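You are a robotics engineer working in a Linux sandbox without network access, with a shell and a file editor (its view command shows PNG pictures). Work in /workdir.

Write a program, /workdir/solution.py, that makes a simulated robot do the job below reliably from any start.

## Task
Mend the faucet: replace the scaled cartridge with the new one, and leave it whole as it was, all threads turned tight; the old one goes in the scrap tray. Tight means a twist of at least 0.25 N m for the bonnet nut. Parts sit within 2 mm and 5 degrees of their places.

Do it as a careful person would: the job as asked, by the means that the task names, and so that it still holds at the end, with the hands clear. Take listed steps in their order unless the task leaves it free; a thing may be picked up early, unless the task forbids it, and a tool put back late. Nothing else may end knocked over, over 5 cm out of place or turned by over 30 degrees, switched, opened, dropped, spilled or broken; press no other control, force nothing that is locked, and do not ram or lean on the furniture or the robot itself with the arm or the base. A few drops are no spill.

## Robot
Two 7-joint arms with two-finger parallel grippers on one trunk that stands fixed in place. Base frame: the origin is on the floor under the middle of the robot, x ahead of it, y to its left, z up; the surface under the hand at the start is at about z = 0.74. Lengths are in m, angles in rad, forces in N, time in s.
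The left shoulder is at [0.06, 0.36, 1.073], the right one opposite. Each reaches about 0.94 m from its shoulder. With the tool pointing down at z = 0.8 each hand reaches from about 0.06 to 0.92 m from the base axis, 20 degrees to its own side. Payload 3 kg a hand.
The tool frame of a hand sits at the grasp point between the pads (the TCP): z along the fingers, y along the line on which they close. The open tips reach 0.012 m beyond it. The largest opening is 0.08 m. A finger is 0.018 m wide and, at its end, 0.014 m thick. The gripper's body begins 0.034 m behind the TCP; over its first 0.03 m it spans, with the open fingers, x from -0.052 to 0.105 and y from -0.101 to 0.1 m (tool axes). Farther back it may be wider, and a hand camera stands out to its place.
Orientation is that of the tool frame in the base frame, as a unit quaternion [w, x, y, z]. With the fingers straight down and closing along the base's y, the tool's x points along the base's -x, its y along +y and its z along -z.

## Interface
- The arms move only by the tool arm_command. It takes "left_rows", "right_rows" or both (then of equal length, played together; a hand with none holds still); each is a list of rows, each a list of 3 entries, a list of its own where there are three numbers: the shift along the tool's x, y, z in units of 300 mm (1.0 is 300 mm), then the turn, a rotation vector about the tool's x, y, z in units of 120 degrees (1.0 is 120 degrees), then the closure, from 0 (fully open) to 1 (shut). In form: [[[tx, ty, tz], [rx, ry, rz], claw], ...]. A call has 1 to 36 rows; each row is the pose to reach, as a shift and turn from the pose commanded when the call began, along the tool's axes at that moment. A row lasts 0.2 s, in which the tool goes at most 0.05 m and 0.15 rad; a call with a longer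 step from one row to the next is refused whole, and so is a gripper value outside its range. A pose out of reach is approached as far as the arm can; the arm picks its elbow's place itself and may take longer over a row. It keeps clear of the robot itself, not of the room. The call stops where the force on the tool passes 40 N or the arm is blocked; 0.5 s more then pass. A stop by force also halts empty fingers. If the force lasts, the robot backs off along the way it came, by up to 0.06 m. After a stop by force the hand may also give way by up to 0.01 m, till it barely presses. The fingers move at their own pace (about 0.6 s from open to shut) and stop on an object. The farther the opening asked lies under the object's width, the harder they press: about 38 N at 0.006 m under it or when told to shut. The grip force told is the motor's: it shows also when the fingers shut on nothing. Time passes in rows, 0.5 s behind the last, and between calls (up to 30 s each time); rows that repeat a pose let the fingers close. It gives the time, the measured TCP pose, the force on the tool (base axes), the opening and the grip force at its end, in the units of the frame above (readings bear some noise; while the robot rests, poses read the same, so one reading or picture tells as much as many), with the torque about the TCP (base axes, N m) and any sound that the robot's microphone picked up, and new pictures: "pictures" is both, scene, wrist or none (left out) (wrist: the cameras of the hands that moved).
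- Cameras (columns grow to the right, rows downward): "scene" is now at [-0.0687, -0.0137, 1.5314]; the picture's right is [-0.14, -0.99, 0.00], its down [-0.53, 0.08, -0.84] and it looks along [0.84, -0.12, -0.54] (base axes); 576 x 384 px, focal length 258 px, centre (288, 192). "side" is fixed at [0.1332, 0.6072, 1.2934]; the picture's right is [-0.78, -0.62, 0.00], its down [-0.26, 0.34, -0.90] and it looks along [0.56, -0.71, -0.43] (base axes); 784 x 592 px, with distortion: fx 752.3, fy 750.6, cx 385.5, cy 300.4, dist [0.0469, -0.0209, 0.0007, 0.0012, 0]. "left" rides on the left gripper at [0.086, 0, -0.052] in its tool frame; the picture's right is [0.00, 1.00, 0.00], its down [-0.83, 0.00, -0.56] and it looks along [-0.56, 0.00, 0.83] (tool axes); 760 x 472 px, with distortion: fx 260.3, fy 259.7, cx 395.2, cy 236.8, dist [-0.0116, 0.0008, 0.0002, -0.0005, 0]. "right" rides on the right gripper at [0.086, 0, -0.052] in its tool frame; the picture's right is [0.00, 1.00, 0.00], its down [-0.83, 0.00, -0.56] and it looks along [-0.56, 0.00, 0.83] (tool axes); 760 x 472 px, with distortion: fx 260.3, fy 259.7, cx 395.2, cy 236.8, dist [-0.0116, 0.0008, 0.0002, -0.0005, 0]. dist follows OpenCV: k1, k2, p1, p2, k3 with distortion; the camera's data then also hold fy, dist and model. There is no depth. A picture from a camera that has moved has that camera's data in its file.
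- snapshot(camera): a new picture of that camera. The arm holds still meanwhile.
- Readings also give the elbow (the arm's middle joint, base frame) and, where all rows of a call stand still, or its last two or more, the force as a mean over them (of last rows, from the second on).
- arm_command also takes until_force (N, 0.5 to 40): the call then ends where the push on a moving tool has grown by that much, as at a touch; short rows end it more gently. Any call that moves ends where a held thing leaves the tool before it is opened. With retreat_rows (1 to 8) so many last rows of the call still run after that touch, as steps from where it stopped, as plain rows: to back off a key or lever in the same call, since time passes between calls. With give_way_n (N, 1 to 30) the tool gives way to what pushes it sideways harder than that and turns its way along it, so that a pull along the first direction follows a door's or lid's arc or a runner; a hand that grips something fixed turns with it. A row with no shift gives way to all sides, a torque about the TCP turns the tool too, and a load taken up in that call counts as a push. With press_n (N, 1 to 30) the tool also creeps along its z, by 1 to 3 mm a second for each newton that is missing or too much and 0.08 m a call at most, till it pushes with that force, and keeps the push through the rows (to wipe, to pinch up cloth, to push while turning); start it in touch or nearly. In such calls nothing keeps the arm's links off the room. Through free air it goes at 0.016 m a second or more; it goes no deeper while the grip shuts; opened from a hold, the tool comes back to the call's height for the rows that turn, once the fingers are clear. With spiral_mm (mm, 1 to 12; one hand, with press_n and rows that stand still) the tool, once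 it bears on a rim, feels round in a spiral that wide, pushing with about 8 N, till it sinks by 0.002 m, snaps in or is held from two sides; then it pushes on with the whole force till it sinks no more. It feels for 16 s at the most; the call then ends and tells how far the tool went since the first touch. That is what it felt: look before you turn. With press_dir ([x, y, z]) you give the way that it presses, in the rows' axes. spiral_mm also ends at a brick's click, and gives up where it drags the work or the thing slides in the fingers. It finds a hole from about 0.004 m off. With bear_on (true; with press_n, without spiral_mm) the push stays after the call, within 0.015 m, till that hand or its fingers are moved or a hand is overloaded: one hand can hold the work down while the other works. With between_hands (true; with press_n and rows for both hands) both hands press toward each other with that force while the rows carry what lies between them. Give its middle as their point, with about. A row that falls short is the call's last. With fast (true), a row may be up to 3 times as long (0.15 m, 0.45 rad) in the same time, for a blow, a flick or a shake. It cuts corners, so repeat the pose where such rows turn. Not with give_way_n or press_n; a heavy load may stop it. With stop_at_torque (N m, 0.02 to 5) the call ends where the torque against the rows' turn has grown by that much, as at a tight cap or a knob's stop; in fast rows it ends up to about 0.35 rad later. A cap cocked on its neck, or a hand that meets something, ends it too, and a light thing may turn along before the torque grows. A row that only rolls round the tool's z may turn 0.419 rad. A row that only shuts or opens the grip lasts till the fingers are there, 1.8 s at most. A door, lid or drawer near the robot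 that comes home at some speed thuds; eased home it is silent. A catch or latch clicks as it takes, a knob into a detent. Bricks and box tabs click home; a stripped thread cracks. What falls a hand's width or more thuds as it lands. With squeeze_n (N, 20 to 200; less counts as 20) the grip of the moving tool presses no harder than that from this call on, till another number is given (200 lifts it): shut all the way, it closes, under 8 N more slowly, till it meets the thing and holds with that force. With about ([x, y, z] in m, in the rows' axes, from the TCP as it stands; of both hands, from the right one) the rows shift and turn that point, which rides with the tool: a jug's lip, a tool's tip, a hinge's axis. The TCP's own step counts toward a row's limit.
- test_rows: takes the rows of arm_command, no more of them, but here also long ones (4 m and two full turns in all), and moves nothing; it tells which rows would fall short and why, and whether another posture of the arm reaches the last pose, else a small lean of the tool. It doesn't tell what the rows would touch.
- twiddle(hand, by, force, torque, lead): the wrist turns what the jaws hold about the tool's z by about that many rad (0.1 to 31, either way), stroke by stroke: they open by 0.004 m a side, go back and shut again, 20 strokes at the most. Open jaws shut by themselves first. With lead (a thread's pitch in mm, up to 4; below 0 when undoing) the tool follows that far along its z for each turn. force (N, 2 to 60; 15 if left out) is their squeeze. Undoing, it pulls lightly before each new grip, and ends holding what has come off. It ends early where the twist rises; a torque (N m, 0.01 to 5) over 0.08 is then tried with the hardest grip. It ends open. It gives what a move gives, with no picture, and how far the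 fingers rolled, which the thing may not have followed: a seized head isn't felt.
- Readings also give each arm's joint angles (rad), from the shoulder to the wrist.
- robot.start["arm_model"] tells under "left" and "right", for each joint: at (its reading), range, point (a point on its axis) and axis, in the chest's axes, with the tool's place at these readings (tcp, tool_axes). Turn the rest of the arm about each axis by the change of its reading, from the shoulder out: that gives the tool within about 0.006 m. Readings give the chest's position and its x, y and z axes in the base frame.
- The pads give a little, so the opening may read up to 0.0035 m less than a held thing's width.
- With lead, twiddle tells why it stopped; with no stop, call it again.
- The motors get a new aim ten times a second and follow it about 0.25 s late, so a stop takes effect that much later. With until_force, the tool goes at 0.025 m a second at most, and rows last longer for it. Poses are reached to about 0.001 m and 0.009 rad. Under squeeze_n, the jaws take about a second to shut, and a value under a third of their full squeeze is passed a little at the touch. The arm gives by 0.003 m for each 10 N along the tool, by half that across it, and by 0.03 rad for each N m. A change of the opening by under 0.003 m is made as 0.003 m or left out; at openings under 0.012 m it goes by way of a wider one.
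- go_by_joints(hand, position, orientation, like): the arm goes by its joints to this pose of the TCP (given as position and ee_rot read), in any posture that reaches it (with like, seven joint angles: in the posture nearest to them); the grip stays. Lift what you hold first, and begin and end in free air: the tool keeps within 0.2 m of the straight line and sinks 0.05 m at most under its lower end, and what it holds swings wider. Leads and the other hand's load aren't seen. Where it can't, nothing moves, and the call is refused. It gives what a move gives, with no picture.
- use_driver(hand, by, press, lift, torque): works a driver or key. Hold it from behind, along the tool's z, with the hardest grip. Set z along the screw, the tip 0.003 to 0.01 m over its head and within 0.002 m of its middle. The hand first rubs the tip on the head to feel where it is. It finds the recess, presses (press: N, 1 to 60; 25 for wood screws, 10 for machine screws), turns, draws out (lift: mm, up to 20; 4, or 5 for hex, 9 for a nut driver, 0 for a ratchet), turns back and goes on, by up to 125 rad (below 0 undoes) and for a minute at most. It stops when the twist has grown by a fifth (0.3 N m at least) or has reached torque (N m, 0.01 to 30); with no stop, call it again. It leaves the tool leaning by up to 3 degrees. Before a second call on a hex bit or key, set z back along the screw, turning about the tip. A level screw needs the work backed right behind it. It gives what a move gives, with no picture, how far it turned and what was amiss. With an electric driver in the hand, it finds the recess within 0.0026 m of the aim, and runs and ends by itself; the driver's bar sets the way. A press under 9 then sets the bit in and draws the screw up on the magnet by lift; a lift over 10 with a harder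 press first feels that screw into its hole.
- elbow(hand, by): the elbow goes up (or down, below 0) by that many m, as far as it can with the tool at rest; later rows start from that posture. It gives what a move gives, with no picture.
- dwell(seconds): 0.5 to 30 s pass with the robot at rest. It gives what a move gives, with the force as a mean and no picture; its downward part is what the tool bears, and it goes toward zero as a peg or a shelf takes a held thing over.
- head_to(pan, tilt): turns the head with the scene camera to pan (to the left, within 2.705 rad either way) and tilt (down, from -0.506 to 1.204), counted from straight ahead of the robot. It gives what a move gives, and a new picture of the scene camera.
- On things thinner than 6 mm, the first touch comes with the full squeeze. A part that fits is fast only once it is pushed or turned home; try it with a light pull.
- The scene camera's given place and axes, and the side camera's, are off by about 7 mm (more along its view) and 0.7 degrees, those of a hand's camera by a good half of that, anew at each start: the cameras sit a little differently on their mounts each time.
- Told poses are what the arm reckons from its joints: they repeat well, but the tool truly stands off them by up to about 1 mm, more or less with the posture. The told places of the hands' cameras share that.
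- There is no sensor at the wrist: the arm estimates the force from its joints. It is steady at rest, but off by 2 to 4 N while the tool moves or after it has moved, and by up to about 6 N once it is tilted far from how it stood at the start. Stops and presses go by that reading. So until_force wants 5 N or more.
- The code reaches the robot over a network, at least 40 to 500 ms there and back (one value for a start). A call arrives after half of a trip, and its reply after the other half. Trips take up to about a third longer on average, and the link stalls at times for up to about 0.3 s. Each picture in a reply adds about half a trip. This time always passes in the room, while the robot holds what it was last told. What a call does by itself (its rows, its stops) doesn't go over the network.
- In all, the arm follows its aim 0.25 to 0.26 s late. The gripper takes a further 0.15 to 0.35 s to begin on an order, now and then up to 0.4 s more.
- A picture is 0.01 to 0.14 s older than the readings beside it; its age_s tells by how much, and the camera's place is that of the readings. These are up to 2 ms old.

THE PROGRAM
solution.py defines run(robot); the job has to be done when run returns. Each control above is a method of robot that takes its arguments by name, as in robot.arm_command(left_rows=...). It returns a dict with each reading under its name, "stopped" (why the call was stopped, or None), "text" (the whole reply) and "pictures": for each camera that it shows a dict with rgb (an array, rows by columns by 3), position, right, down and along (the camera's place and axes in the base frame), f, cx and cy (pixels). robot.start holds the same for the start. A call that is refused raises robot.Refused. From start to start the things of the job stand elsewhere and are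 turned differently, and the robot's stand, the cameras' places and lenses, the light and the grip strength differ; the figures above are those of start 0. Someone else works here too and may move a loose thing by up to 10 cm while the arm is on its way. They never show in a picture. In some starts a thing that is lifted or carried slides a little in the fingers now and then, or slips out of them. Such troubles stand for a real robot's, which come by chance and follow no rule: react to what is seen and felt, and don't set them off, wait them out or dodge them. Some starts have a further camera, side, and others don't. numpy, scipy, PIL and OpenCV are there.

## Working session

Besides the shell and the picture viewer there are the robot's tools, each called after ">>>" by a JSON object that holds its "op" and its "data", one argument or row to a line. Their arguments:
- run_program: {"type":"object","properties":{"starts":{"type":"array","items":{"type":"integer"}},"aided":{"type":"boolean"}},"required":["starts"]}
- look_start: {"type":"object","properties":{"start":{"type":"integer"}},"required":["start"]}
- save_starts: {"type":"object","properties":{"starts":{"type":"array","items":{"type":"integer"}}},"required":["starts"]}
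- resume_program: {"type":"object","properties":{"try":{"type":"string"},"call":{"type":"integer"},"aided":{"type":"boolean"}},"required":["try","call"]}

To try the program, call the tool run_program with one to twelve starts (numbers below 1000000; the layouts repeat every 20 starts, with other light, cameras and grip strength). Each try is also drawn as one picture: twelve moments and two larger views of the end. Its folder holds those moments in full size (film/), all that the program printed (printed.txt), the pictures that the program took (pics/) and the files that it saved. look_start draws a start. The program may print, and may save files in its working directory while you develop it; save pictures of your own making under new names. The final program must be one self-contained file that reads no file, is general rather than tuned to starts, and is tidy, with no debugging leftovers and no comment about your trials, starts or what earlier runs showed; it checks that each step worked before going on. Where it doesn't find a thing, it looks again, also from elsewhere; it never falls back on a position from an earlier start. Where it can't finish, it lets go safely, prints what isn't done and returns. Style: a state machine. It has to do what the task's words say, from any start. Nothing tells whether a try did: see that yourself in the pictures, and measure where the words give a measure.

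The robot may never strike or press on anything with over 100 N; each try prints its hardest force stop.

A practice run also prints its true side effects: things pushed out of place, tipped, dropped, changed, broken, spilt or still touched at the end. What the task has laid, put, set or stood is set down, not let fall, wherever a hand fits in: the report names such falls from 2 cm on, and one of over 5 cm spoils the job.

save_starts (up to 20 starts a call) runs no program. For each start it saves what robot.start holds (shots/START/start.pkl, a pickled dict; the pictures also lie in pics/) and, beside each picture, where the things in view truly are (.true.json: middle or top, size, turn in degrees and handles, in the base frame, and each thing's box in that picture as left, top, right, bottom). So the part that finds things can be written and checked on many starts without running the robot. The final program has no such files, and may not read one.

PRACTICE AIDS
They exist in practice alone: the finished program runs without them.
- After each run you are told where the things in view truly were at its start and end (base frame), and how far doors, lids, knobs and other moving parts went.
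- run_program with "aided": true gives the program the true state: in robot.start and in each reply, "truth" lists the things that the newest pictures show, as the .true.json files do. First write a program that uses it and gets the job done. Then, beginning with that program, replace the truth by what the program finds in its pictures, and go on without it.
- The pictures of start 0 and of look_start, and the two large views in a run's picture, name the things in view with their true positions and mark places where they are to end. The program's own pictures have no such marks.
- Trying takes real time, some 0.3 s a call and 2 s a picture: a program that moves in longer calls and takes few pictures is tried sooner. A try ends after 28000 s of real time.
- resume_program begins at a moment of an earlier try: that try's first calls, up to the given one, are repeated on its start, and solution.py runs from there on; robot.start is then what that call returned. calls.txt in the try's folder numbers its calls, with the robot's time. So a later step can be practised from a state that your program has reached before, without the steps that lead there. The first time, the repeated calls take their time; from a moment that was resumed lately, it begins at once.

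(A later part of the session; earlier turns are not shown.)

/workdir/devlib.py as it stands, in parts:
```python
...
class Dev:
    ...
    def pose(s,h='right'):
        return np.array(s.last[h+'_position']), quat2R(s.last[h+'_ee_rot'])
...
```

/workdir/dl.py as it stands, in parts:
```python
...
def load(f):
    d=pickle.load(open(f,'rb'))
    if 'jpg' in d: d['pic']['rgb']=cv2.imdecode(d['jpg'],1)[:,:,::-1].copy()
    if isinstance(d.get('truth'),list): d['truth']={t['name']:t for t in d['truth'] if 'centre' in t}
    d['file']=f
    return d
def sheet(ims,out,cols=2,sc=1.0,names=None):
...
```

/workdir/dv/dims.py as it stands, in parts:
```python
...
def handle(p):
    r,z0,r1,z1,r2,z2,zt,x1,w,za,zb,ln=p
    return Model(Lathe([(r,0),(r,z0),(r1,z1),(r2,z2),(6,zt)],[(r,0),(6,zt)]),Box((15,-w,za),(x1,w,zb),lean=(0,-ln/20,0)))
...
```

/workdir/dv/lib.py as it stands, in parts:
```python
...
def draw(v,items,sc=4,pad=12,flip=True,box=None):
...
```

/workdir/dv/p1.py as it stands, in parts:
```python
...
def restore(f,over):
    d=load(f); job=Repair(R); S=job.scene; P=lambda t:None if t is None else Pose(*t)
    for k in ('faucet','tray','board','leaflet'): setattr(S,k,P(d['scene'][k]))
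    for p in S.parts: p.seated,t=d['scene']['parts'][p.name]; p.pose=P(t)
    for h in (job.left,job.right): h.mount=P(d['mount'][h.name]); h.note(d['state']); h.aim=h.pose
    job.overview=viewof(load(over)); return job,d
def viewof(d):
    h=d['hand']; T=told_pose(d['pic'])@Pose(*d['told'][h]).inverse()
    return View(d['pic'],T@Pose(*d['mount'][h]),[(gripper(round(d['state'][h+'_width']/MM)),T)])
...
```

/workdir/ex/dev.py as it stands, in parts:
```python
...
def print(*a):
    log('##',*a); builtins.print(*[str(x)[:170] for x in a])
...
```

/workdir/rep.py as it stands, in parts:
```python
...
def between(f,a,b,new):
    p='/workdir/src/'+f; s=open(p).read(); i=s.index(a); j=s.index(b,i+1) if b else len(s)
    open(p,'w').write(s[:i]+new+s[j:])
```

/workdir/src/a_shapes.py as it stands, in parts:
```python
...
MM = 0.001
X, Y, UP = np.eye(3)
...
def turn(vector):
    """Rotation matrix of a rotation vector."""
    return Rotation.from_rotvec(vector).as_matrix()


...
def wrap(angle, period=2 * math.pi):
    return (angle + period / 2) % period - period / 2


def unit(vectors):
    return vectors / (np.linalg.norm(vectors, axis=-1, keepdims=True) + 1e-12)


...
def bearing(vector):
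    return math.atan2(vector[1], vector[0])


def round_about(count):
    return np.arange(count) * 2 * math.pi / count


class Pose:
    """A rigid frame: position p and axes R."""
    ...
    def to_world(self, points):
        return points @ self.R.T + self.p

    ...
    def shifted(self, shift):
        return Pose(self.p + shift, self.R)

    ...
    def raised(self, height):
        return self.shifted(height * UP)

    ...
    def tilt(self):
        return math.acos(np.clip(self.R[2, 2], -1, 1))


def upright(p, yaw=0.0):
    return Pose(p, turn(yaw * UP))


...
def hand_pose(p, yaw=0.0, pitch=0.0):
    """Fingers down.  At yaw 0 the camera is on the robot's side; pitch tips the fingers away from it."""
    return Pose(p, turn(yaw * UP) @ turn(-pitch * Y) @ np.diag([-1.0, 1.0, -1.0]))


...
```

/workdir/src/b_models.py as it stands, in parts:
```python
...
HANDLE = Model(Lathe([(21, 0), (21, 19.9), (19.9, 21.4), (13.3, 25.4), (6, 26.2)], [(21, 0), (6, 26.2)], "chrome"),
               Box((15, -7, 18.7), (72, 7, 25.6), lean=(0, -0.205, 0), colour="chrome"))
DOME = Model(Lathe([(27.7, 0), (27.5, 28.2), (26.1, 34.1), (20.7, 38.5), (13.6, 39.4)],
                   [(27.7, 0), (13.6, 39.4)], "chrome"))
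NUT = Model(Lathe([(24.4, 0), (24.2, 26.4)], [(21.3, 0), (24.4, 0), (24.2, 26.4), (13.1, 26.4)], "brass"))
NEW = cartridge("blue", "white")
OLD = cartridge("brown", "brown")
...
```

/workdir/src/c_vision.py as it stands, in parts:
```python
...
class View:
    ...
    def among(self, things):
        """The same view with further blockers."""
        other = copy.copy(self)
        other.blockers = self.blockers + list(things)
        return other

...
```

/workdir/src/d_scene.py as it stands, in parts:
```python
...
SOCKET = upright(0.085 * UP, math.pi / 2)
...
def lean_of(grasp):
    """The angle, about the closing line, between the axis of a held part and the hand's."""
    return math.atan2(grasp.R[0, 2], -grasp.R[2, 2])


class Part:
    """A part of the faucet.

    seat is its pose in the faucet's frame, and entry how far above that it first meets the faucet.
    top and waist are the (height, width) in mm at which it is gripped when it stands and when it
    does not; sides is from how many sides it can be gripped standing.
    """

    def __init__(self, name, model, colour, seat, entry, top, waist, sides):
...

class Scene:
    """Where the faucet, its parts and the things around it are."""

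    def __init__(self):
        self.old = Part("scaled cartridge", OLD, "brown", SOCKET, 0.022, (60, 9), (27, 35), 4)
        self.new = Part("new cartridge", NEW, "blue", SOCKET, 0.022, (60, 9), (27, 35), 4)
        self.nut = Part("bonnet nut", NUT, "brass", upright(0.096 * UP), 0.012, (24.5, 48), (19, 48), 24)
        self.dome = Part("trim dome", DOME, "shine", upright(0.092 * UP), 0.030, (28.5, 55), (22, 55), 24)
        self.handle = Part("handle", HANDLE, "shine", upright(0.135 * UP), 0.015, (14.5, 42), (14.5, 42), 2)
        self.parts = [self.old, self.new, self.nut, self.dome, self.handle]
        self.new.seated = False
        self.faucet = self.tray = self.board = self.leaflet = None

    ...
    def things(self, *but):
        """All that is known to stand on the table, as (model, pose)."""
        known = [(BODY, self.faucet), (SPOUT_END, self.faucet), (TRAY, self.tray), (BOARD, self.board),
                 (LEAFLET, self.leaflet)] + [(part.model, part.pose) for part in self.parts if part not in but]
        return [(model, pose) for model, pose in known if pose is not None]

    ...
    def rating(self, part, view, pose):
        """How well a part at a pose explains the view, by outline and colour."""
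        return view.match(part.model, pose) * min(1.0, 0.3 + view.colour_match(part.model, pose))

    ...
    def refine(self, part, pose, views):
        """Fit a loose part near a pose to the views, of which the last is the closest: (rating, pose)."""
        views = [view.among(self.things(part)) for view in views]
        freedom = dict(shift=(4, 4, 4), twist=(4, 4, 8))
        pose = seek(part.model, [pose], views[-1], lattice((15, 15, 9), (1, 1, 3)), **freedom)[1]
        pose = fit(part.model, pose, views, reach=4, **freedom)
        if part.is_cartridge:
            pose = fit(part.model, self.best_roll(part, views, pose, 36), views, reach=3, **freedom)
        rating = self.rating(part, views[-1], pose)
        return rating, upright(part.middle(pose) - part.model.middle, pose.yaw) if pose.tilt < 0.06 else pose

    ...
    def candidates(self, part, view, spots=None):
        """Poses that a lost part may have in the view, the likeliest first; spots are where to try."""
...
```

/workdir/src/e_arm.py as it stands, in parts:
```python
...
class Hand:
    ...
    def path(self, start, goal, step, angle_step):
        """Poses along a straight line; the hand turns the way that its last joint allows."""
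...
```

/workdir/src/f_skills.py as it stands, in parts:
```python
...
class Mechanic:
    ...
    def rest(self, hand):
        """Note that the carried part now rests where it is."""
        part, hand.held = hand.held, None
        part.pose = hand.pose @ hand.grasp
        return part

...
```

View /tmp/a.png

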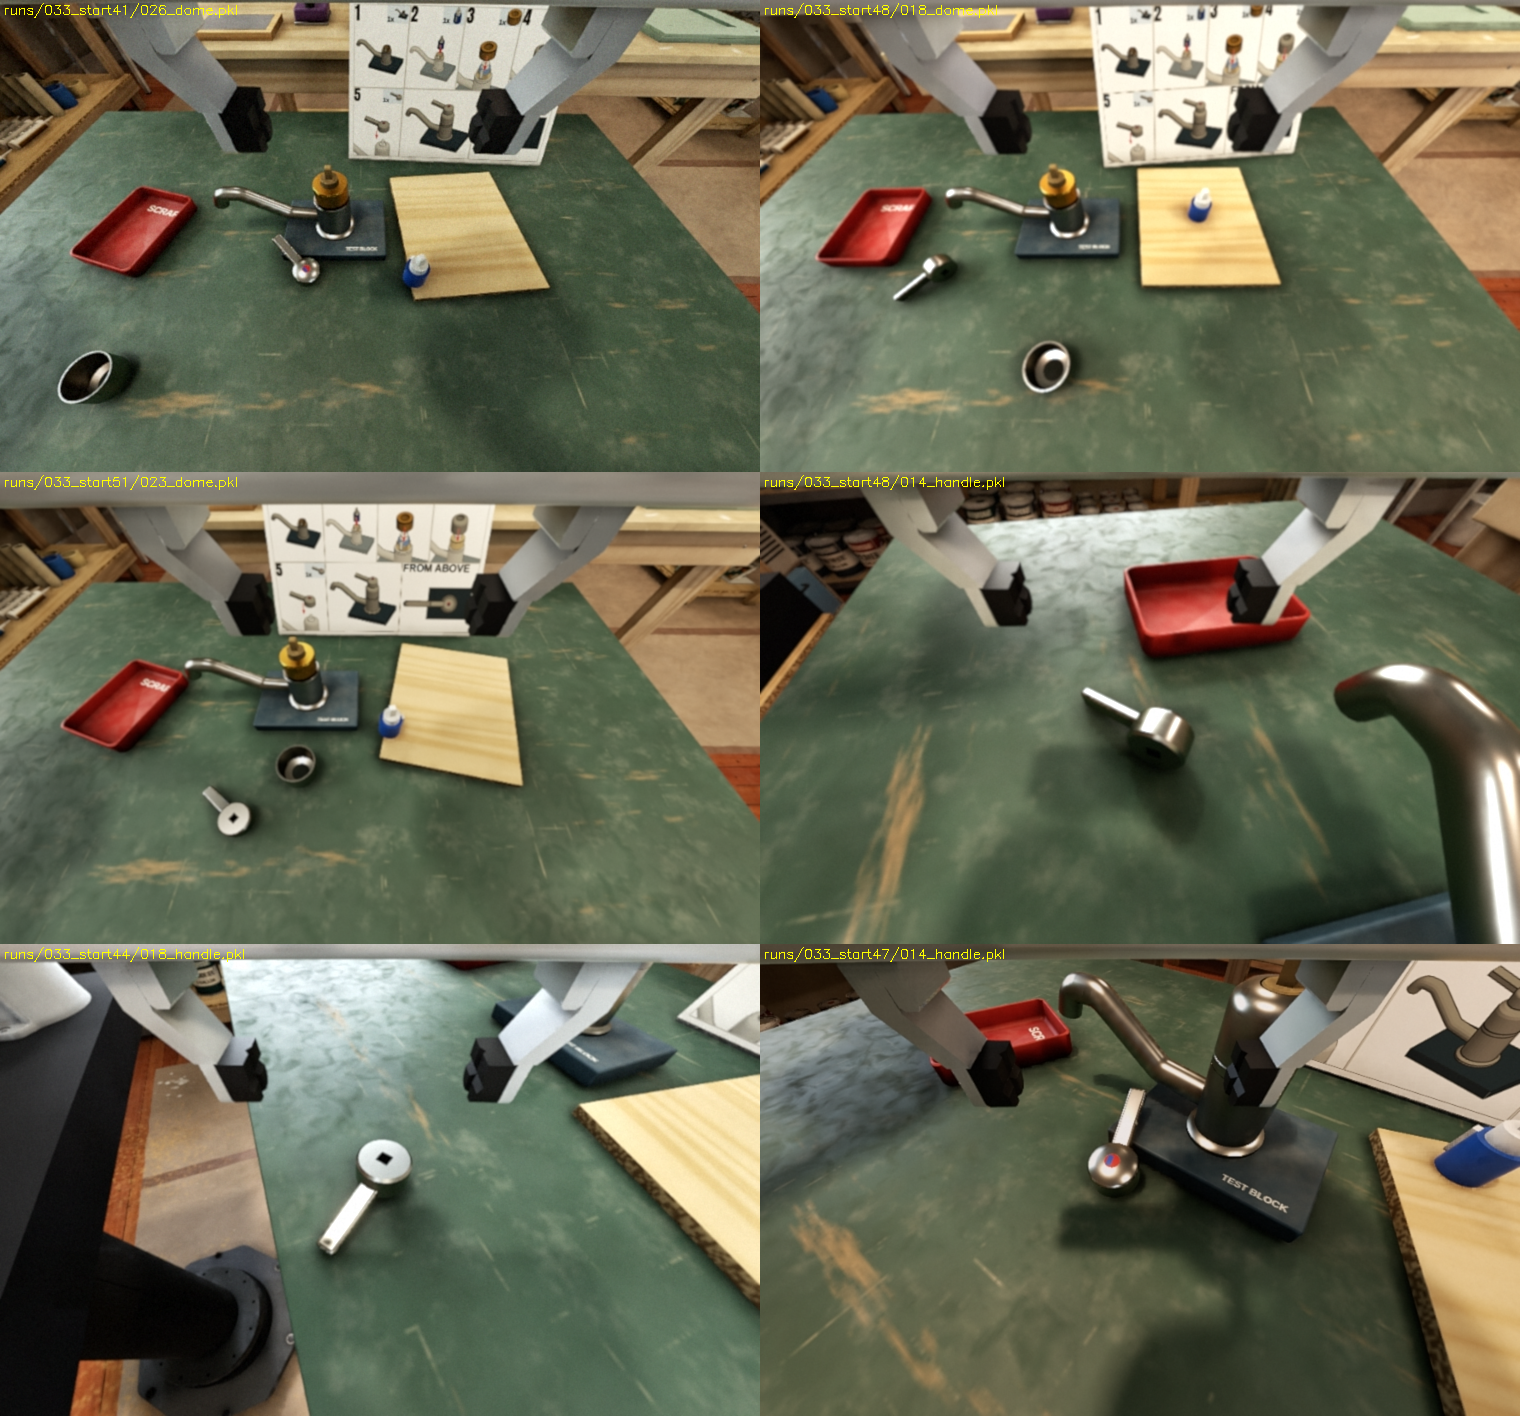

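```bash
cd /workdir
python - <<'EOF'
import re
from rep import *
between('src/d_scene.py','class Part:','class Scene:','''def is_endwise(grasp):
    """Whether a part is held by its two ends."""
    return abs(grasp.R[1, 2]) > 0.7


Grip = collections.namedtuple("Grip", "tool width cost")


class Part:
    """A part of the faucet.

    seat is its pose in the faucet's frame, and entry how far above that it first meets the faucet.
    top and waist are the (height, width) in mm at which it is gripped when it stands and when it
    does not.  sides is from how many sides it can be gripped standing, and leans are the turns
    about y and x with which it may come to rest.
    """
    sides, leans = 24, [(tilt, 0) for tilt in (0, 0.5, math.pi / 2, 2.5, math.pi)]

    def __init__(self, name, model, colour, seat, entry, top, waist):
        self.name, self.model, self.colour, self.seat, self.entry = name, model, colour, seat, entry
        self.top, self.waist = np.multiply(top, MM), np.multiply(waist, MM)
        self.seated, self.pose = True, None

    @property
    def stands(self):
        return self.pose.tilt < 0.3

    def middle(self, pose):
        return pose.to_world(self.model.middle)

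    def lowest(self, pose):
        return pose.to_world(self.model.skin)[:, 2].min()

    def footing(self, pose):
        """The point under the part's middle at the height of its lowest point."""
        return np.array([*self.middle(pose)[:2], self.lowest(pose)])

    def rests(self):
        """The ways in which the part may stand or lie, with its footing at the origin."""
        poses = [Pose(R=turn(yaw * UP) @ turn(a * Y) @ turn(b * X)) for a, b in self.leans
                 for yaw in round_about(1 if self.sides > 4 and a % math.pi == 0 else 24)]
        return [pose.shifted(-self.footing(pose)) for pose in poses]

    def holds(self):
        """Where the part can be gripped as it now is: (height on its axis, width, hand yaws, cost)."""
        if self.stands:
            return [(*self.top, self.pose.yaw + round_about(self.sides), 0)]
        return [(*self.waist, bearing(self.pose.R[:, 2]) + round_about(self.sides if self.pose.tilt > 2.8 else 2), 0)]

    def grips(self, table):
        """The grips that hold the part where it is, with the closing line level."""
        for height, width, yaws, cost in self.holds():
            point = self.pose.to_world(height * UP)
            point[2] = max(point[2], table + (0.013 if self.stands else 0.018))
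            for yaw, pitch in itertools.product(yaws, np.arange(-6, 5) * 0.15):
                corner = 0.012 * math.cos(pitch) + 0.009 * abs(math.sin(pitch))
                yield Grip(hand_pose(point, yaw, pitch).raised(corner - 0.012), width, cost)

    def squared(self, grasp):
        """A pose in the tool frame, put right as shut fingers do it: centred and square to the closing line."""
        axis = grasp.R[:, 2]
        axes = turn(np.cross(axis, unit(axis * (Y if is_endwise(grasp) else X + UP)))) @ grasp.R
        if self.sides == 4 and np.linalg.norm(grasp.p) > 0.048:
            axes = axes @ turn(wrap(bearing(axes[1]), math.pi / 2) * UP)
        return Pose(self.middle(grasp) * (X + UP) - axes @ self.model.middle, axes)

    def placings(self, grasp, spot, tilt):
        """Tool poses at which the held part rests on a spot with its axis at that tilt."""
        pitch = wrap(tilt - (math.pi / 2 if is_endwise(grasp) else lean_of(grasp)))
        tools = [hand_pose(spot, yaw, pitch) for yaw in round_about(12)] if -1.0 < pitch < 0.69 else []
        return [tool.shifted(spot - self.footing(tool @ grasp)) for tool in tools]


class Cartridge(Part):
    sides, leans = 4, [(tilt, 0) for tilt in (0, 1.15, math.pi / 2, 2.0)]

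    def holds(self):
        """One that lies can also be gripped nearer to its foot, or by its ends."""
        if self.stands:
            return super().holds()
        (height, width), length = self.waist, self.model.high[2]
        yaws = bearing(self.pose.R[:, 2]) + round_about(2)
        ends = [(length / 2, length, yaws + math.pi / 2, 1)] if abs(self.pose.R[2, 2]) < 0.2 else []
        return [(share * height, width, yaws, (1 - share) / 2) for share in (1, 0.65, 0.25)] + ends


class Handle(Part):
    sides, leans = 2, [(0, 0), (-0.2, 0), (-0.06, math.pi), (-0.4, math.pi), (0.2, math.pi / 2), (0.2, -math.pi / 2)]

    def holds(self):
        """One that has fallen over is gripped by its rim, in line with the lever, to be turned about that."""
        if self.pose.tilt < 0.6:
            return [(*self.top, self.pose.yaw + round_about(2), 0)]
        across = self.pose.yaw + math.pi / 2 if self.pose.tilt > 2.6 else bearing(self.pose.R[:, 2])
        return [(*self.waist, across + round_about(2), 0)]


''')
between('src/d_scene.py','        self.old = Part(','        self.parts = [','''        self.old = Cartridge("scaled cartridge", OLD, "brown", SOCKET, 0.022, (60, 9), (27, 35))
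        self.new = Cartridge("new cartridge", NEW, "blue", SOCKET, 0.022, (60, 9), (27, 35))
        self.nut = Part("bonnet nut", NUT, "brass", upright(0.096 * UP), 0.012, (24.5, 48), (13, 48))
        self.dome = Part("trim dome", DOME, "shine", upright(0.092 * UP), 0.030, (28.5, 55), (15, 55))
        self.handle = Handle("handle", HANDLE, "shine", upright(0.135 * UP), 0.015, (14.5, 42), (0, 42))
''')
s=open('src/d_scene.py').read().replace('part.is_cartridge','isinstance(part, Cartridge)'); open('src/d_scene.py','w').write(s)
EOF
cat rep.py; grep -n "class Scene" -A3 src/d_scene.py; grep -n "self.parts = \[" src/d_scene.py
cat > dv/v1.py <<'EOF'
# perception of dropped parts
import sys; sys.path.insert(0,'/workdir')
from dv.p1 import *
ims=[];names=[]
for run in sorted(glob.glob('runs/03[23]_start*')):
    for pn in ('handle','dome'):
        fs=sorted(glob.glob(f'{run}/*_{pn}.pkl'))
        if not fs: continue
        ds=[load(f) for f in fs[-3:]]; tn={'handle':'faucet handle','dome':'trim dome'}[pn]
        hi=[i for i,d in enumerate(ds) if d['state']['right_position'][2]>1.05 and d['hand']=='right']
        if not hi: continue
        ds=ds[hi[-1]:]; t=ds[-1]['truth'].get(tn)
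        if t and (t['tilt']<5 or t['centre'][2]<.7): continue
        job,_=restore(ds[0]['file'],ds[0]['file']); S=job.scene; part=getattr(S,pn); part.pose=None
        if pn=='dome' and 'faucet handle' in ds[0]['truth']: S.handle.pose=None
        t0=time.time(); c=S.candidates(part,viewof(ds[0])); views=[viewof(d) for d in ds[1:]]
        print(run[5:],pn,t and (t['centre'],t['tilt']),[(part.middle(p).round(3).tolist(),round(math.degrees(p.tilt))) for p in c[:3]],f'{time.time()-t0:.1f}s')
        if not views:
            ims.append(draw(viewof(ds[0]),[(part.model,p) for p in c[:1]],sc=250)); names.append(run[14:]); continue
        g=min(c[:3],key=lambda p:np.linalg.norm(part.middle(p)-t['centre'])) if c else None
        if g is None: continue
        G=[g]+[p for v in views for p in S.candidates(part,v,[part.middle(g)])]
        F=[S.refine(part,p,views)[1] for p in G]; Rt=[min(S.rating(part,v.among(S.things()),p) for v in views) for p in F]; b=F[np.argmax(Rt)]
        print('    ',[(round(r,2),round(math.degrees(p.tilt))) for r,p in zip(Rt,F)],'err',(b.to_world((part.model.low+part.model.high)/2)-t['centre'])*1000)
        for v in views: ims.append(draw(v,[(part.model,b)],sc=250)); names.append(run[14:])
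sheet(ims,'/tmp/a.png',6,1,names)
EOF
OMP_NUM_THREADS=1 python dv/v1.py
```

```text
def rep(f,*pairs):
    p='/workdir/'+(f if '/' in f else 'src/'+f); s=open(p).read()
    for a,b in zip(pairs[::2],pairs[1::2]):
        assert s.count(a)==1,(f,s.count(a),a[:80])
        s=s.replace(a,b)
    open(p,'w').write(s)
def between(f,a,b,new):
    p='/workdir/src/'+f; s=open(p).read(); i=s.index(a); j=s.index(b,i+1) if b else len(s)
    open(p,'w').write(s[:i]+new+s[j:])
94:class Scene:
95-    """Where the faucet, its parts and the things around it are."""
96-
97-    def __init__(self):
103:        self.parts = [self.old, self.new, self.nut, self.dome, self.handle]
032_start40 dome ([0.561, -0.004, 0.771], 141) [([0.606, -0.161, 0.779], 94), ([0.552, 0.025, 0.779], 90)] 0.7s
     [(0.17, 94), (0.3, 9), (0.16, 92)] err [-2.75 10.69 -2.62]
033_start41 handle ([0.614, -0.04, 0.763], 10) [([0.593, -0.061, 0.76], 6), ([0.631, -0.164, 0.759], 4)] 3.2s
     [(0.6, 9), (0.6, 10), (0.0, 13), (0.24, 9)] err [-0.69 -1.46 -2.06]
033_start41 dome None [([0.446, 0.176, 0.762], 179), ([0.588, -0.058, 0.763], 9), ([0.395, -0.015, 0.776], 90)] 2.2s
033_start42 handle ([0.559, -0.125, 0.753], 177) [([0.684, -0.067, 0.76], 3)] 5.1s
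     [(0.32, 5), (0.18, 0), (0.21, 12)] err [129.24  35.81  -2.36]
033_start42 dome ([0.469, 0.037, 0.768], 90) [([0.469, 0.033, 0.771], 90), ([0.694, -0.117, 0.778], 88), ([0.642, -0.18, 0.781], 87)] 6.3s
     [(0.64, 88), (0.64, 88), (0.43, 84)] err [ 0.28 -0.67 -1.33]
033_start44 handle ([0.403, -0.127, 0.753], 177) [([0.425, -0.11, 0.745], 3), ([0.666, -0.054, 0.762], 5), ([0.817, 0.61, 0.759], 11)] 3.7s
     [(0.42, 17), (0.47, 18), (0.38, 16)] err [ 1.02  1.74 -3.81]
033_start44 dome ([0.576, -0.108, 0.759], 180) [([0.571, -0.11, 0.767], 179), ([0.733, 0.002, 0.848], 15), ([0.704, -0.06, 0.782], 88)] 3.1s
     [(0.58, 180), (0.4, 177), (0.41, 177)] err [-2.02  0.05  0.16]
033_start45 handle ([0.462, -0.071, 0.753], 177) [([0.691, -0.053, 0.764], 2), ([0.681, -0.067, 0.764], 4)] 4.7s
     [(0.29, 6), (0.33, 7)] err [229.68 -19.3    2.47]
033_start47 handle ([0.569, 0.014, 0.764], 11) [([0.542, 0.006, 0.755], 6), ([0.608, 0.034, 0.759], 6), ([0.577, -0.114, 0.763], 5)] 2.3s
     [(0.55, 11), (0.55, 11), (0.55, 11)] err [-1.68 -0.4  -2.65]
033_start47 dome ([0.346, 0.031, 0.759], 180) [([0.661, 0.198, 0.777], 97), ([0.538, -0.002, 0.774], 98)] 1.7s
     [(0.21, 105), (0.23, 89)] err [205.18 -36.72  15.66]
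033_start48 handle ([0.58, 0.167, 0.756], 90) [([0.599, 0.149, 0.759], 5), ([0.633, -0.066, 0.759], 1), ([0.627, -0.115, 0.763], 7)] 4.0s
     [(0.19, 5)] err [ -3.7 -10.2   6.8]
033_start48 dome None [([0.456, -0.049, 0.762], 170), ([0.651, -0.117, 0.776], 88)] 3.3s
033_start49 handle ([0.598, 0.1, 0.753], 177) [([0.577, 0.08, 0.76], 2), ([0.655, 0.243, 0.765], 3), ([0.677, -0.018, 0.765], 3)] 4.4s
     [(0.24, 10), (0.17, 5)] err [ 0.1  -1.84  2.08]
033_start49 dome ([0.721, -0.005, 0.873], 32) [([0.734, -0.001, 0.862], 15), ([0.576, 0.073, 0.773], 89), ([0.587, 0.087, 0.773], 96)] 4.0s
     [(0.22, 20), (0.45, 0), (0.45, 0)] err [  9.51   4.63 -24.4 ]
033_start50 handle ([0.393, -0.094, 0.753], 177) [([0.415, -0.076, 0.742], 9), ([0.359, 0.093, 0.764], 4), ([0.496, -0.341, 0.762], 7)] 3.3s
     [(0.34, 17), (0.35, 15), (0.32, 18)] err [ 1.77  0.71 -1.56]
033_start51 handle ([0.496, 0.046, 0.753], 177) [([0.484, 0.023, 0.754], 2), ([0.63, -0.117, 0.765], 6), ([0.673, -0.055, 0.887], 11)] 2.2s
     [(0.14, 9), (0.11, 4), (0.12, 11)] err [1.65 0.11 2.82]
033_start51 dome None [([0.555, -0.052, 0.755], 178), ([0.647, -0.118, 0.776], 88)] 1.6sTraceback (most recent call last):
  File "<stdin>", line 3, in <module>
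  File "/workdir/rep.py", line 8, in between
    p='/workdir/src/'+f; s=open(p).read(); i=s.index(a); j=s.index(b,i+1) if b else len(s)
                           ~~~~^^^
FileNotFoundError: [Errno 2] No such file or directory: '/workdir/src/src/d_scene.py'
```

```bash
cd /workdir && sed -i "s|    p='/workdir/src/'+f; s=open(p).read(); i=|    p='/workdir/'+(f if '/' in f else 'src/'+f); s=open(p).read(); i=|" rep.py && cp -r src src_bak_033 && cat > /tmp/part.txt <<'EOF'
def is_endwise(grasp):
    """Whether a part is held by its two ends."""
    return abs(grasp.R[1, 2]) > 0.7


Grip = collections.namedtuple("Grip", "tool width cost")


class Part:
    """A part of the faucet.

    seat is its pose in the faucet's frame, and entry how far above that it first meets the faucet.
    top and waist are the (height, width) in mm at which it is gripped when it stands and when it
    does not.  sides is from how many sides it can be gripped standing, and leans are the turns
    about y and x with which it may come to rest.
    """
    sides, leans = 24, [(tilt, 0) for tilt in (0, 0.5, math.pi / 2, 2.5, math.pi)]

    def __init__(self, name, model, colour, seat, entry, top, waist):
        self.name, self.model, self.colour, self.seat, self.entry = name, model, colour, seat, entry
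        self.top, self.waist = np.multiply(top, MM), np.multiply(waist, MM)
        self.seated, self.pose = True, None

    @property
    def stands(self):
        return self.pose.tilt < 0.3

    def middle(self, pose):
        return pose.to_world(self.model.middle)

    def lowest(self, pose):
        return pose.to_world(self.model.skin)[:, 2].min()

    def footing(self, pose):
        """The point under the part's middle at the height of its lowest point."""
        return np.array([*self.middle(pose)[:2], self.lowest(pose)])

    def rests(self):
        """The ways in which the part may stand or lie, with its footing at the origin."""
        poses = [Pose(R=turn(yaw * UP) @ turn(a * Y) @ turn(b * X)) for a, b in self.leans
                 for yaw in round_about(1 if self.sides > 4 and a % math.pi == 0 else 24)]
        return [pose.shifted(-self.footing(pose)) for pose in poses]

    def holds(self):
        """Where the part can be gripped as it now is: (height on its axis, width, hand yaws, cost)."""
        if self.stands:
            return [(*self.top, self.pose.yaw + round_about(self.sides), 0)]
        return [(*self.waist, bearing(self.pose.R[:, 2]) + round_about(self.sides if self.pose.tilt > 2.8 else 2), 0)]

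    def grips(self, table):
        """The grips that hold the part where it is, with the closing line level."""
        for height, width, yaws, cost in self.holds():
            point = self.pose.to_world(height * UP)
            point[2] = max(point[2], table + (0.013 if self.stands else 0.018))
            for yaw, pitch in itertools.product(yaws, np.arange(-6, 5) * 0.15):
                corner = 0.012 * math.cos(pitch) + 0.009 * abs(math.sin(pitch))
                yield Grip(hand_pose(point, yaw, pitch).raised(corner - 0.012), width, cost)

    def squared(self, grasp):
        """A pose in the tool frame, put right as shut fingers do it: centred and square to the closing line."""
        axis = grasp.R[:, 2]
        axes = turn(np.cross(axis, unit(axis * (Y if is_endwise(grasp) else X + UP)))) @ grasp.R
        if self.sides == 4 and np.linalg.norm(grasp.p) > 0.048:
            axes = axes @ turn(wrap(bearing(axes[1]), math.pi / 2) * UP)
        return Pose(self.middle(grasp) * (X + UP) - axes @ self.model.middle, axes)

    def placings(self, grasp, spot, tilt):
        """Tool poses at which the held part rests on a spot with its axis at that tilt."""
        pitch = wrap(tilt - (math.pi / 2 if is_endwise(grasp) else lean_of(grasp)))
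        tools = [hand_pose(spot, yaw, pitch) for yaw in round_about(12)] if -1.0 < pitch < 0.69 else []
        return [tool.shifted(spot - self.footing(tool @ grasp)) for tool in tools]


class Cartridge(Part):
    sides, leans = 4, [(tilt, 0) for tilt in (0, 1.15, math.pi / 2, 2.0)]

    def holds(self):
        """One that lies can also be gripped nearer to its foot, or by its ends."""
        if self.stands:
            return super().holds()
        (height, width), length = self.waist, self.model.high[2]
        yaws = bearing(self.pose.R[:, 2]) + round_about(2)
        ends = [(length / 2, length, yaws + math.pi / 2, 1)] if abs(self.pose.R[2, 2]) < 0.2 else []
        return [(share * height, width, yaws, (1 - share) / 2) for share in (1, 0.65, 0.25)] + ends


class Handle(Part):
    sides, leans = 2, [(0, 0), (-0.2, 0), (-0.06, math.pi), (-0.4, math.pi), (0.2, math.pi / 2), (0.2, -math.pi / 2)]

    def holds(self):
        """One that has fallen over is gripped by its rim, in line with the lever, to be turned about that."""
        if self.pose.tilt < 0.6:
            return [(*self.top, self.pose.yaw + round_about(2), 0)]
        across = self.pose.yaw + math.pi / 2 if self.pose.tilt > 2.6 else bearing(self.pose.R[:, 2])
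        return [(*self.waist, across + round_about(2), 0)]


EOF
python - <<'EOF'
from rep import *
between('d_scene.py','class Part:','class Scene:',open('/tmp/part.txt').read())
between('d_scene.py','        self.old = Part(','        self.parts = [','''        self.old = Cartridge("scaled cartridge", OLD, "brown", SOCKET, 0.022, (60, 9), (27, 35))
        self.new = Cartridge("new cartridge", NEW, "blue", SOCKET, 0.022, (60, 9), (27, 35))
        self.nut = Part("bonnet nut", NUT, "brass", upright(0.096 * UP), 0.012, (24.5, 48), (13, 48))
        self.dome = Part("trim dome", DOME, "shine", upright(0.092 * UP), 0.030, (28.5, 55), (15, 55))
        self.handle = Handle("handle", HANDLE, "shine", upright(0.135 * UP), 0.015, (14.5, 42), (0, 42))
''')
s=open('src/d_scene.py').read().replace('part.is_cartridge','isinstance(part, Cartridge)'); open('src/d_scene.py','w').write(s)
EOF
OMP_NUM_THREADS=1 python dv/v1.py
```

```text
032_start40 dome ([0.561, -0.004, 0.771], 141) [([0.606, -0.161, 0.779], 94)] 1.3s
     [(0.11, 93)] err [  54.79 -141.43   13.67]
033_start41 handle ([0.614, -0.04, 0.763], 10) [([0.596, -0.06, 0.758], 156), ([0.62, -0.162, 0.77], 89)] 9.3s
     [(0.37, 157), (0.61, 9), (0.0, 13), (0.44, 174)] err [-0.7  -1.44 -2.  ]
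033_start41 dome None [([0.446, 0.176, 0.762], 179), ([0.583, -0.063, 0.774], 27), ([0.582, -0.063, 0.775], 27)] 4.8s
033_start42 handle ([0.559, -0.125, 0.753], 177) [([0.983, 0.511, 0.76], 154), ([0.684, -0.067, 0.76], 3), ([0.626, -0.178, 0.766], 93)] 19.1s
     [(0.2, 93), (0.21, 96)] err [111.71 -39.54   2.18]
033_start42 dome ([0.469, 0.037, 0.768], 90) [([0.469, 0.033, 0.771], 90), ([0.694, -0.117, 0.778], 88), ([1.017, 0.46, 0.775], 27)] 13.6s
     [(0.64, 88), (0.64, 88), (0.43, 84)] err [ 0.28 -0.67 -1.33]
033_start44 handle ([0.403, -0.127, 0.753], 177) [([0.425, -0.109, 0.735], 178), ([0.666, -0.054, 0.762], 5), ([0.82, 0.597, 0.765], 13)] 14.0s
     [(0.34, 178), (0.54, 176), (0.55, 176)] err [-1.02  0.61 -1.74]
033_start44 dome ([0.576, -0.108, 0.759], 180) [([0.861, 0.613, 0.778], 26), ([0.571, -0.11, 0.767], 179), ([0.691, -0.068, 0.777], 144)] 7.0s
     [(0.58, 180), (0.1, 143), (0.16, 147)] err [-2.02  0.05  0.16]
033_start45 handle ([0.462, -0.071, 0.753], 177) [([0.99, 0.507, 0.763], 153), ([0.437, -0.077, 0.768], 85), ([0.679, -0.117, 0.765], 4)] 16.9s
     [(0.18, 86)] err [-2.8   1.82 19.78]
033_start47 handle ([0.569, 0.014, 0.764], 11) [([0.542, 0.006, 0.756], 10), ([0.608, 0.034, 0.759], 6), ([0.579, -0.071, 0.767], 10)] 6.9s
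     [(0.55, 11), (0.54, 11), (0.42, 172)] err [-1.5  -0.33 -2.86]
033_start47 dome ([0.346, 0.031, 0.759], 180) [([0.532, 0.008, 0.779], 29), ([0.586, -0.006, 0.777], 139)] 3.6s
     [(0.19, 39), (0.23, 140), (0.27, 145)] err [177.94 -41.9   11.42]
033_start48 handle ([0.58, 0.167, 0.756], 90) [([0.599, 0.149, 0.759], 5), ([0.627, -0.115, 0.763], 7)] 14.4s
     [(0.19, 5), (0.43, 93), (0.27, 173)] err [ 1.08 -1.47 -2.16]
033_start48 dome None [([0.456, -0.049, 0.762], 170), ([0.651, -0.117, 0.776], 88), ([0.724, 0.258, 0.779], 136)] 7.0s
033_start49 handle ([0.598, 0.1, 0.753], 177) [([0.575, 0.076, 0.755], 176), ([0.582, 0.084, 0.758], 174), ([0.982, 0.554, 0.761], 154)] 17.6s
     [(0.36, 172), (0.6, 174), (0.41, 175)] err [ 0.33 -0.3  -4.12]
033_start49 dome ([0.721, -0.005, 0.873], 32) [([0.917, 0.603, 0.776], 26), ([0.66, 0.229, 0.775], 140), ([0.734, -0.001, 0.862], 15)] 8.6s
     [(0.22, 20), (0.45, 0), (0.45, 0)] err [  9.51   4.63 -24.4 ]
033_start50 handle ([0.393, -0.094, 0.753], 177) [([0.414, -0.075, 0.732], 175), ([0.359, 0.09, 0.77], 89), ([0.524, -0.183, 0.759], 173)] 12.3s
     [(0.57, 177), (0.57, 176), (0.56, 177)] err [ 1.22  1.09 -4.35]
033_start51 handle ([0.496, 0.046, 0.753], 177) [([0.482, 0.02, 0.752], 174), ([0.673, -0.055, 0.887], 11)] 6.6s
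     [(0.15, 170), (0.08, 173), (0.18, 155)] err [ 2.71  4.13 -1.94]
033_start51 dome None [([0.552, -0.053, 0.77], 148), ([0.647, -0.118, 0.776], 88)] 3.4s
```

View /tmp/a.png

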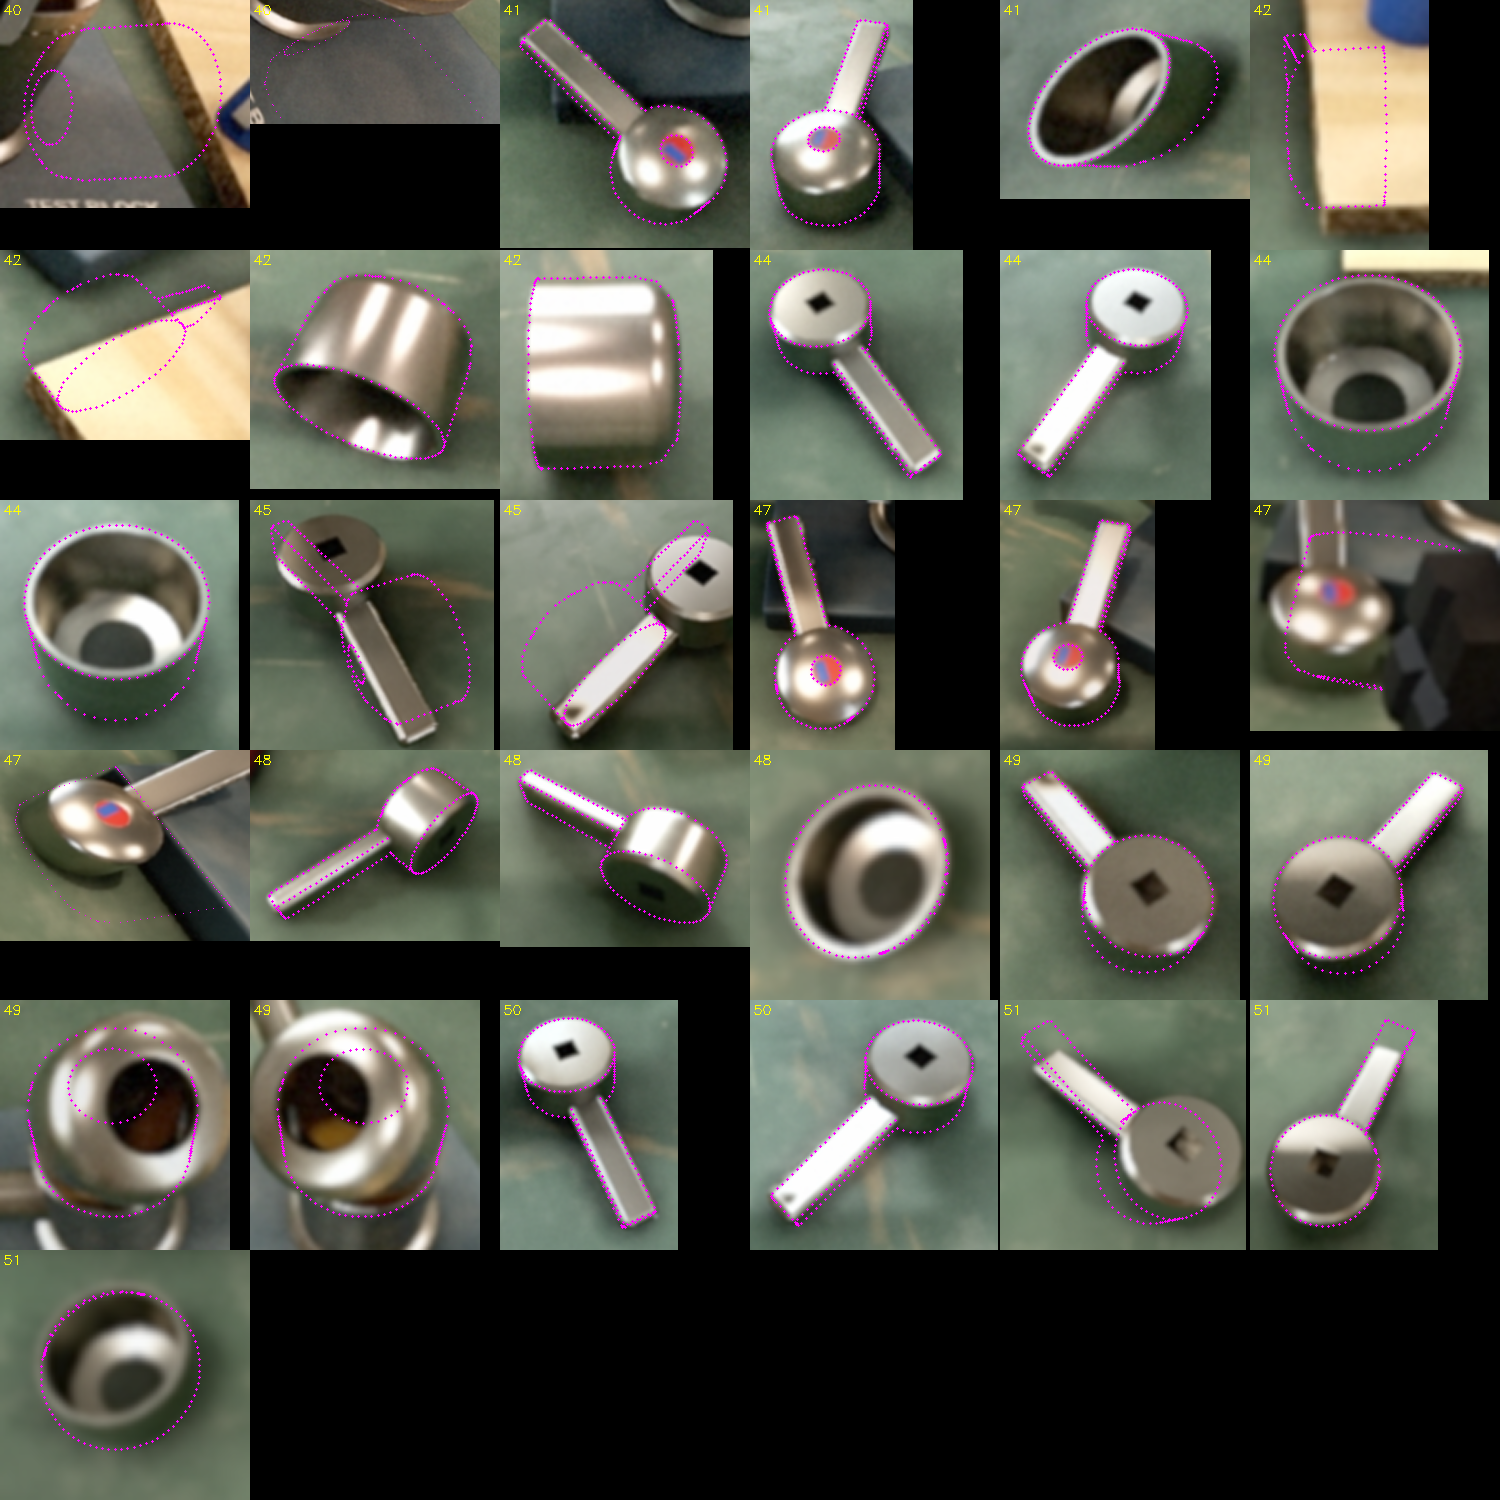

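```bash
cd /workdir && cat > dv/v2.py <<'EOF'
import sys; sys.path.insert(0,'/workdir')
from dv.p1 import *
ims=[];names=[]
for run in sorted(glob.glob('runs/03[23]_start*')):
    fs=sorted(glob.glob(f'{run}/*_dome.pkl')) or sorted(glob.glob(f'{run}/*_handle.pkl'))
    ds=[d for d in map(load,fs[-3:]) if d['state']['right_position'][2]>1.05]
    if not ds: continue
    v=viewof(ds[-1]); red,green,blue=np.moveaxis(v.rgb+8,-1,0); r,b=red/green,blue/green
    low=np.s_[:200]  # near part of the table
    print(run,np.median(r).round(2),np.median(b).round(2),np.median(green).round(),np.percentile(r,25).round(2))
    m=(r>np.percentile(r,25)+0.14)&(r<1.3)&(b>0.76)&(b<1.15)&(green>0.55*np.median(green))
    im=v.rgb.copy(); im[m]=[255,0,255]; ims.append(im.astype(np.uint8)[::-1,::-1][90:,60:-100]); names.append(run)
sheet(ims[:9],'/tmp/a.png',3,0.85,names)
EOF
OMP_NUM_THREADS=1 python dv/v2.py
```

```text
runs/032_start40 1.01 0.75 101.0 0.96
runs/033_start41 0.89 0.77 102.0 0.84
runs/033_start42 0.94 0.81 117.0 0.9
runs/033_start44 0.87 0.83 148.0 0.83
runs/033_start45 0.93 0.77 104.0 0.87
runs/033_start46 0.96 0.78 101.0 0.93
runs/033_start47 1.0 0.74 107.0 0.93
runs/033_start48 0.94 0.76 121.0 0.89
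runs/033_start49 0.92 0.76 100.0 0.86
runs/033_start50 0.86 0.87 123.0 0.8
runs/033_start51 0.91 0.78 114.0 0.87
```

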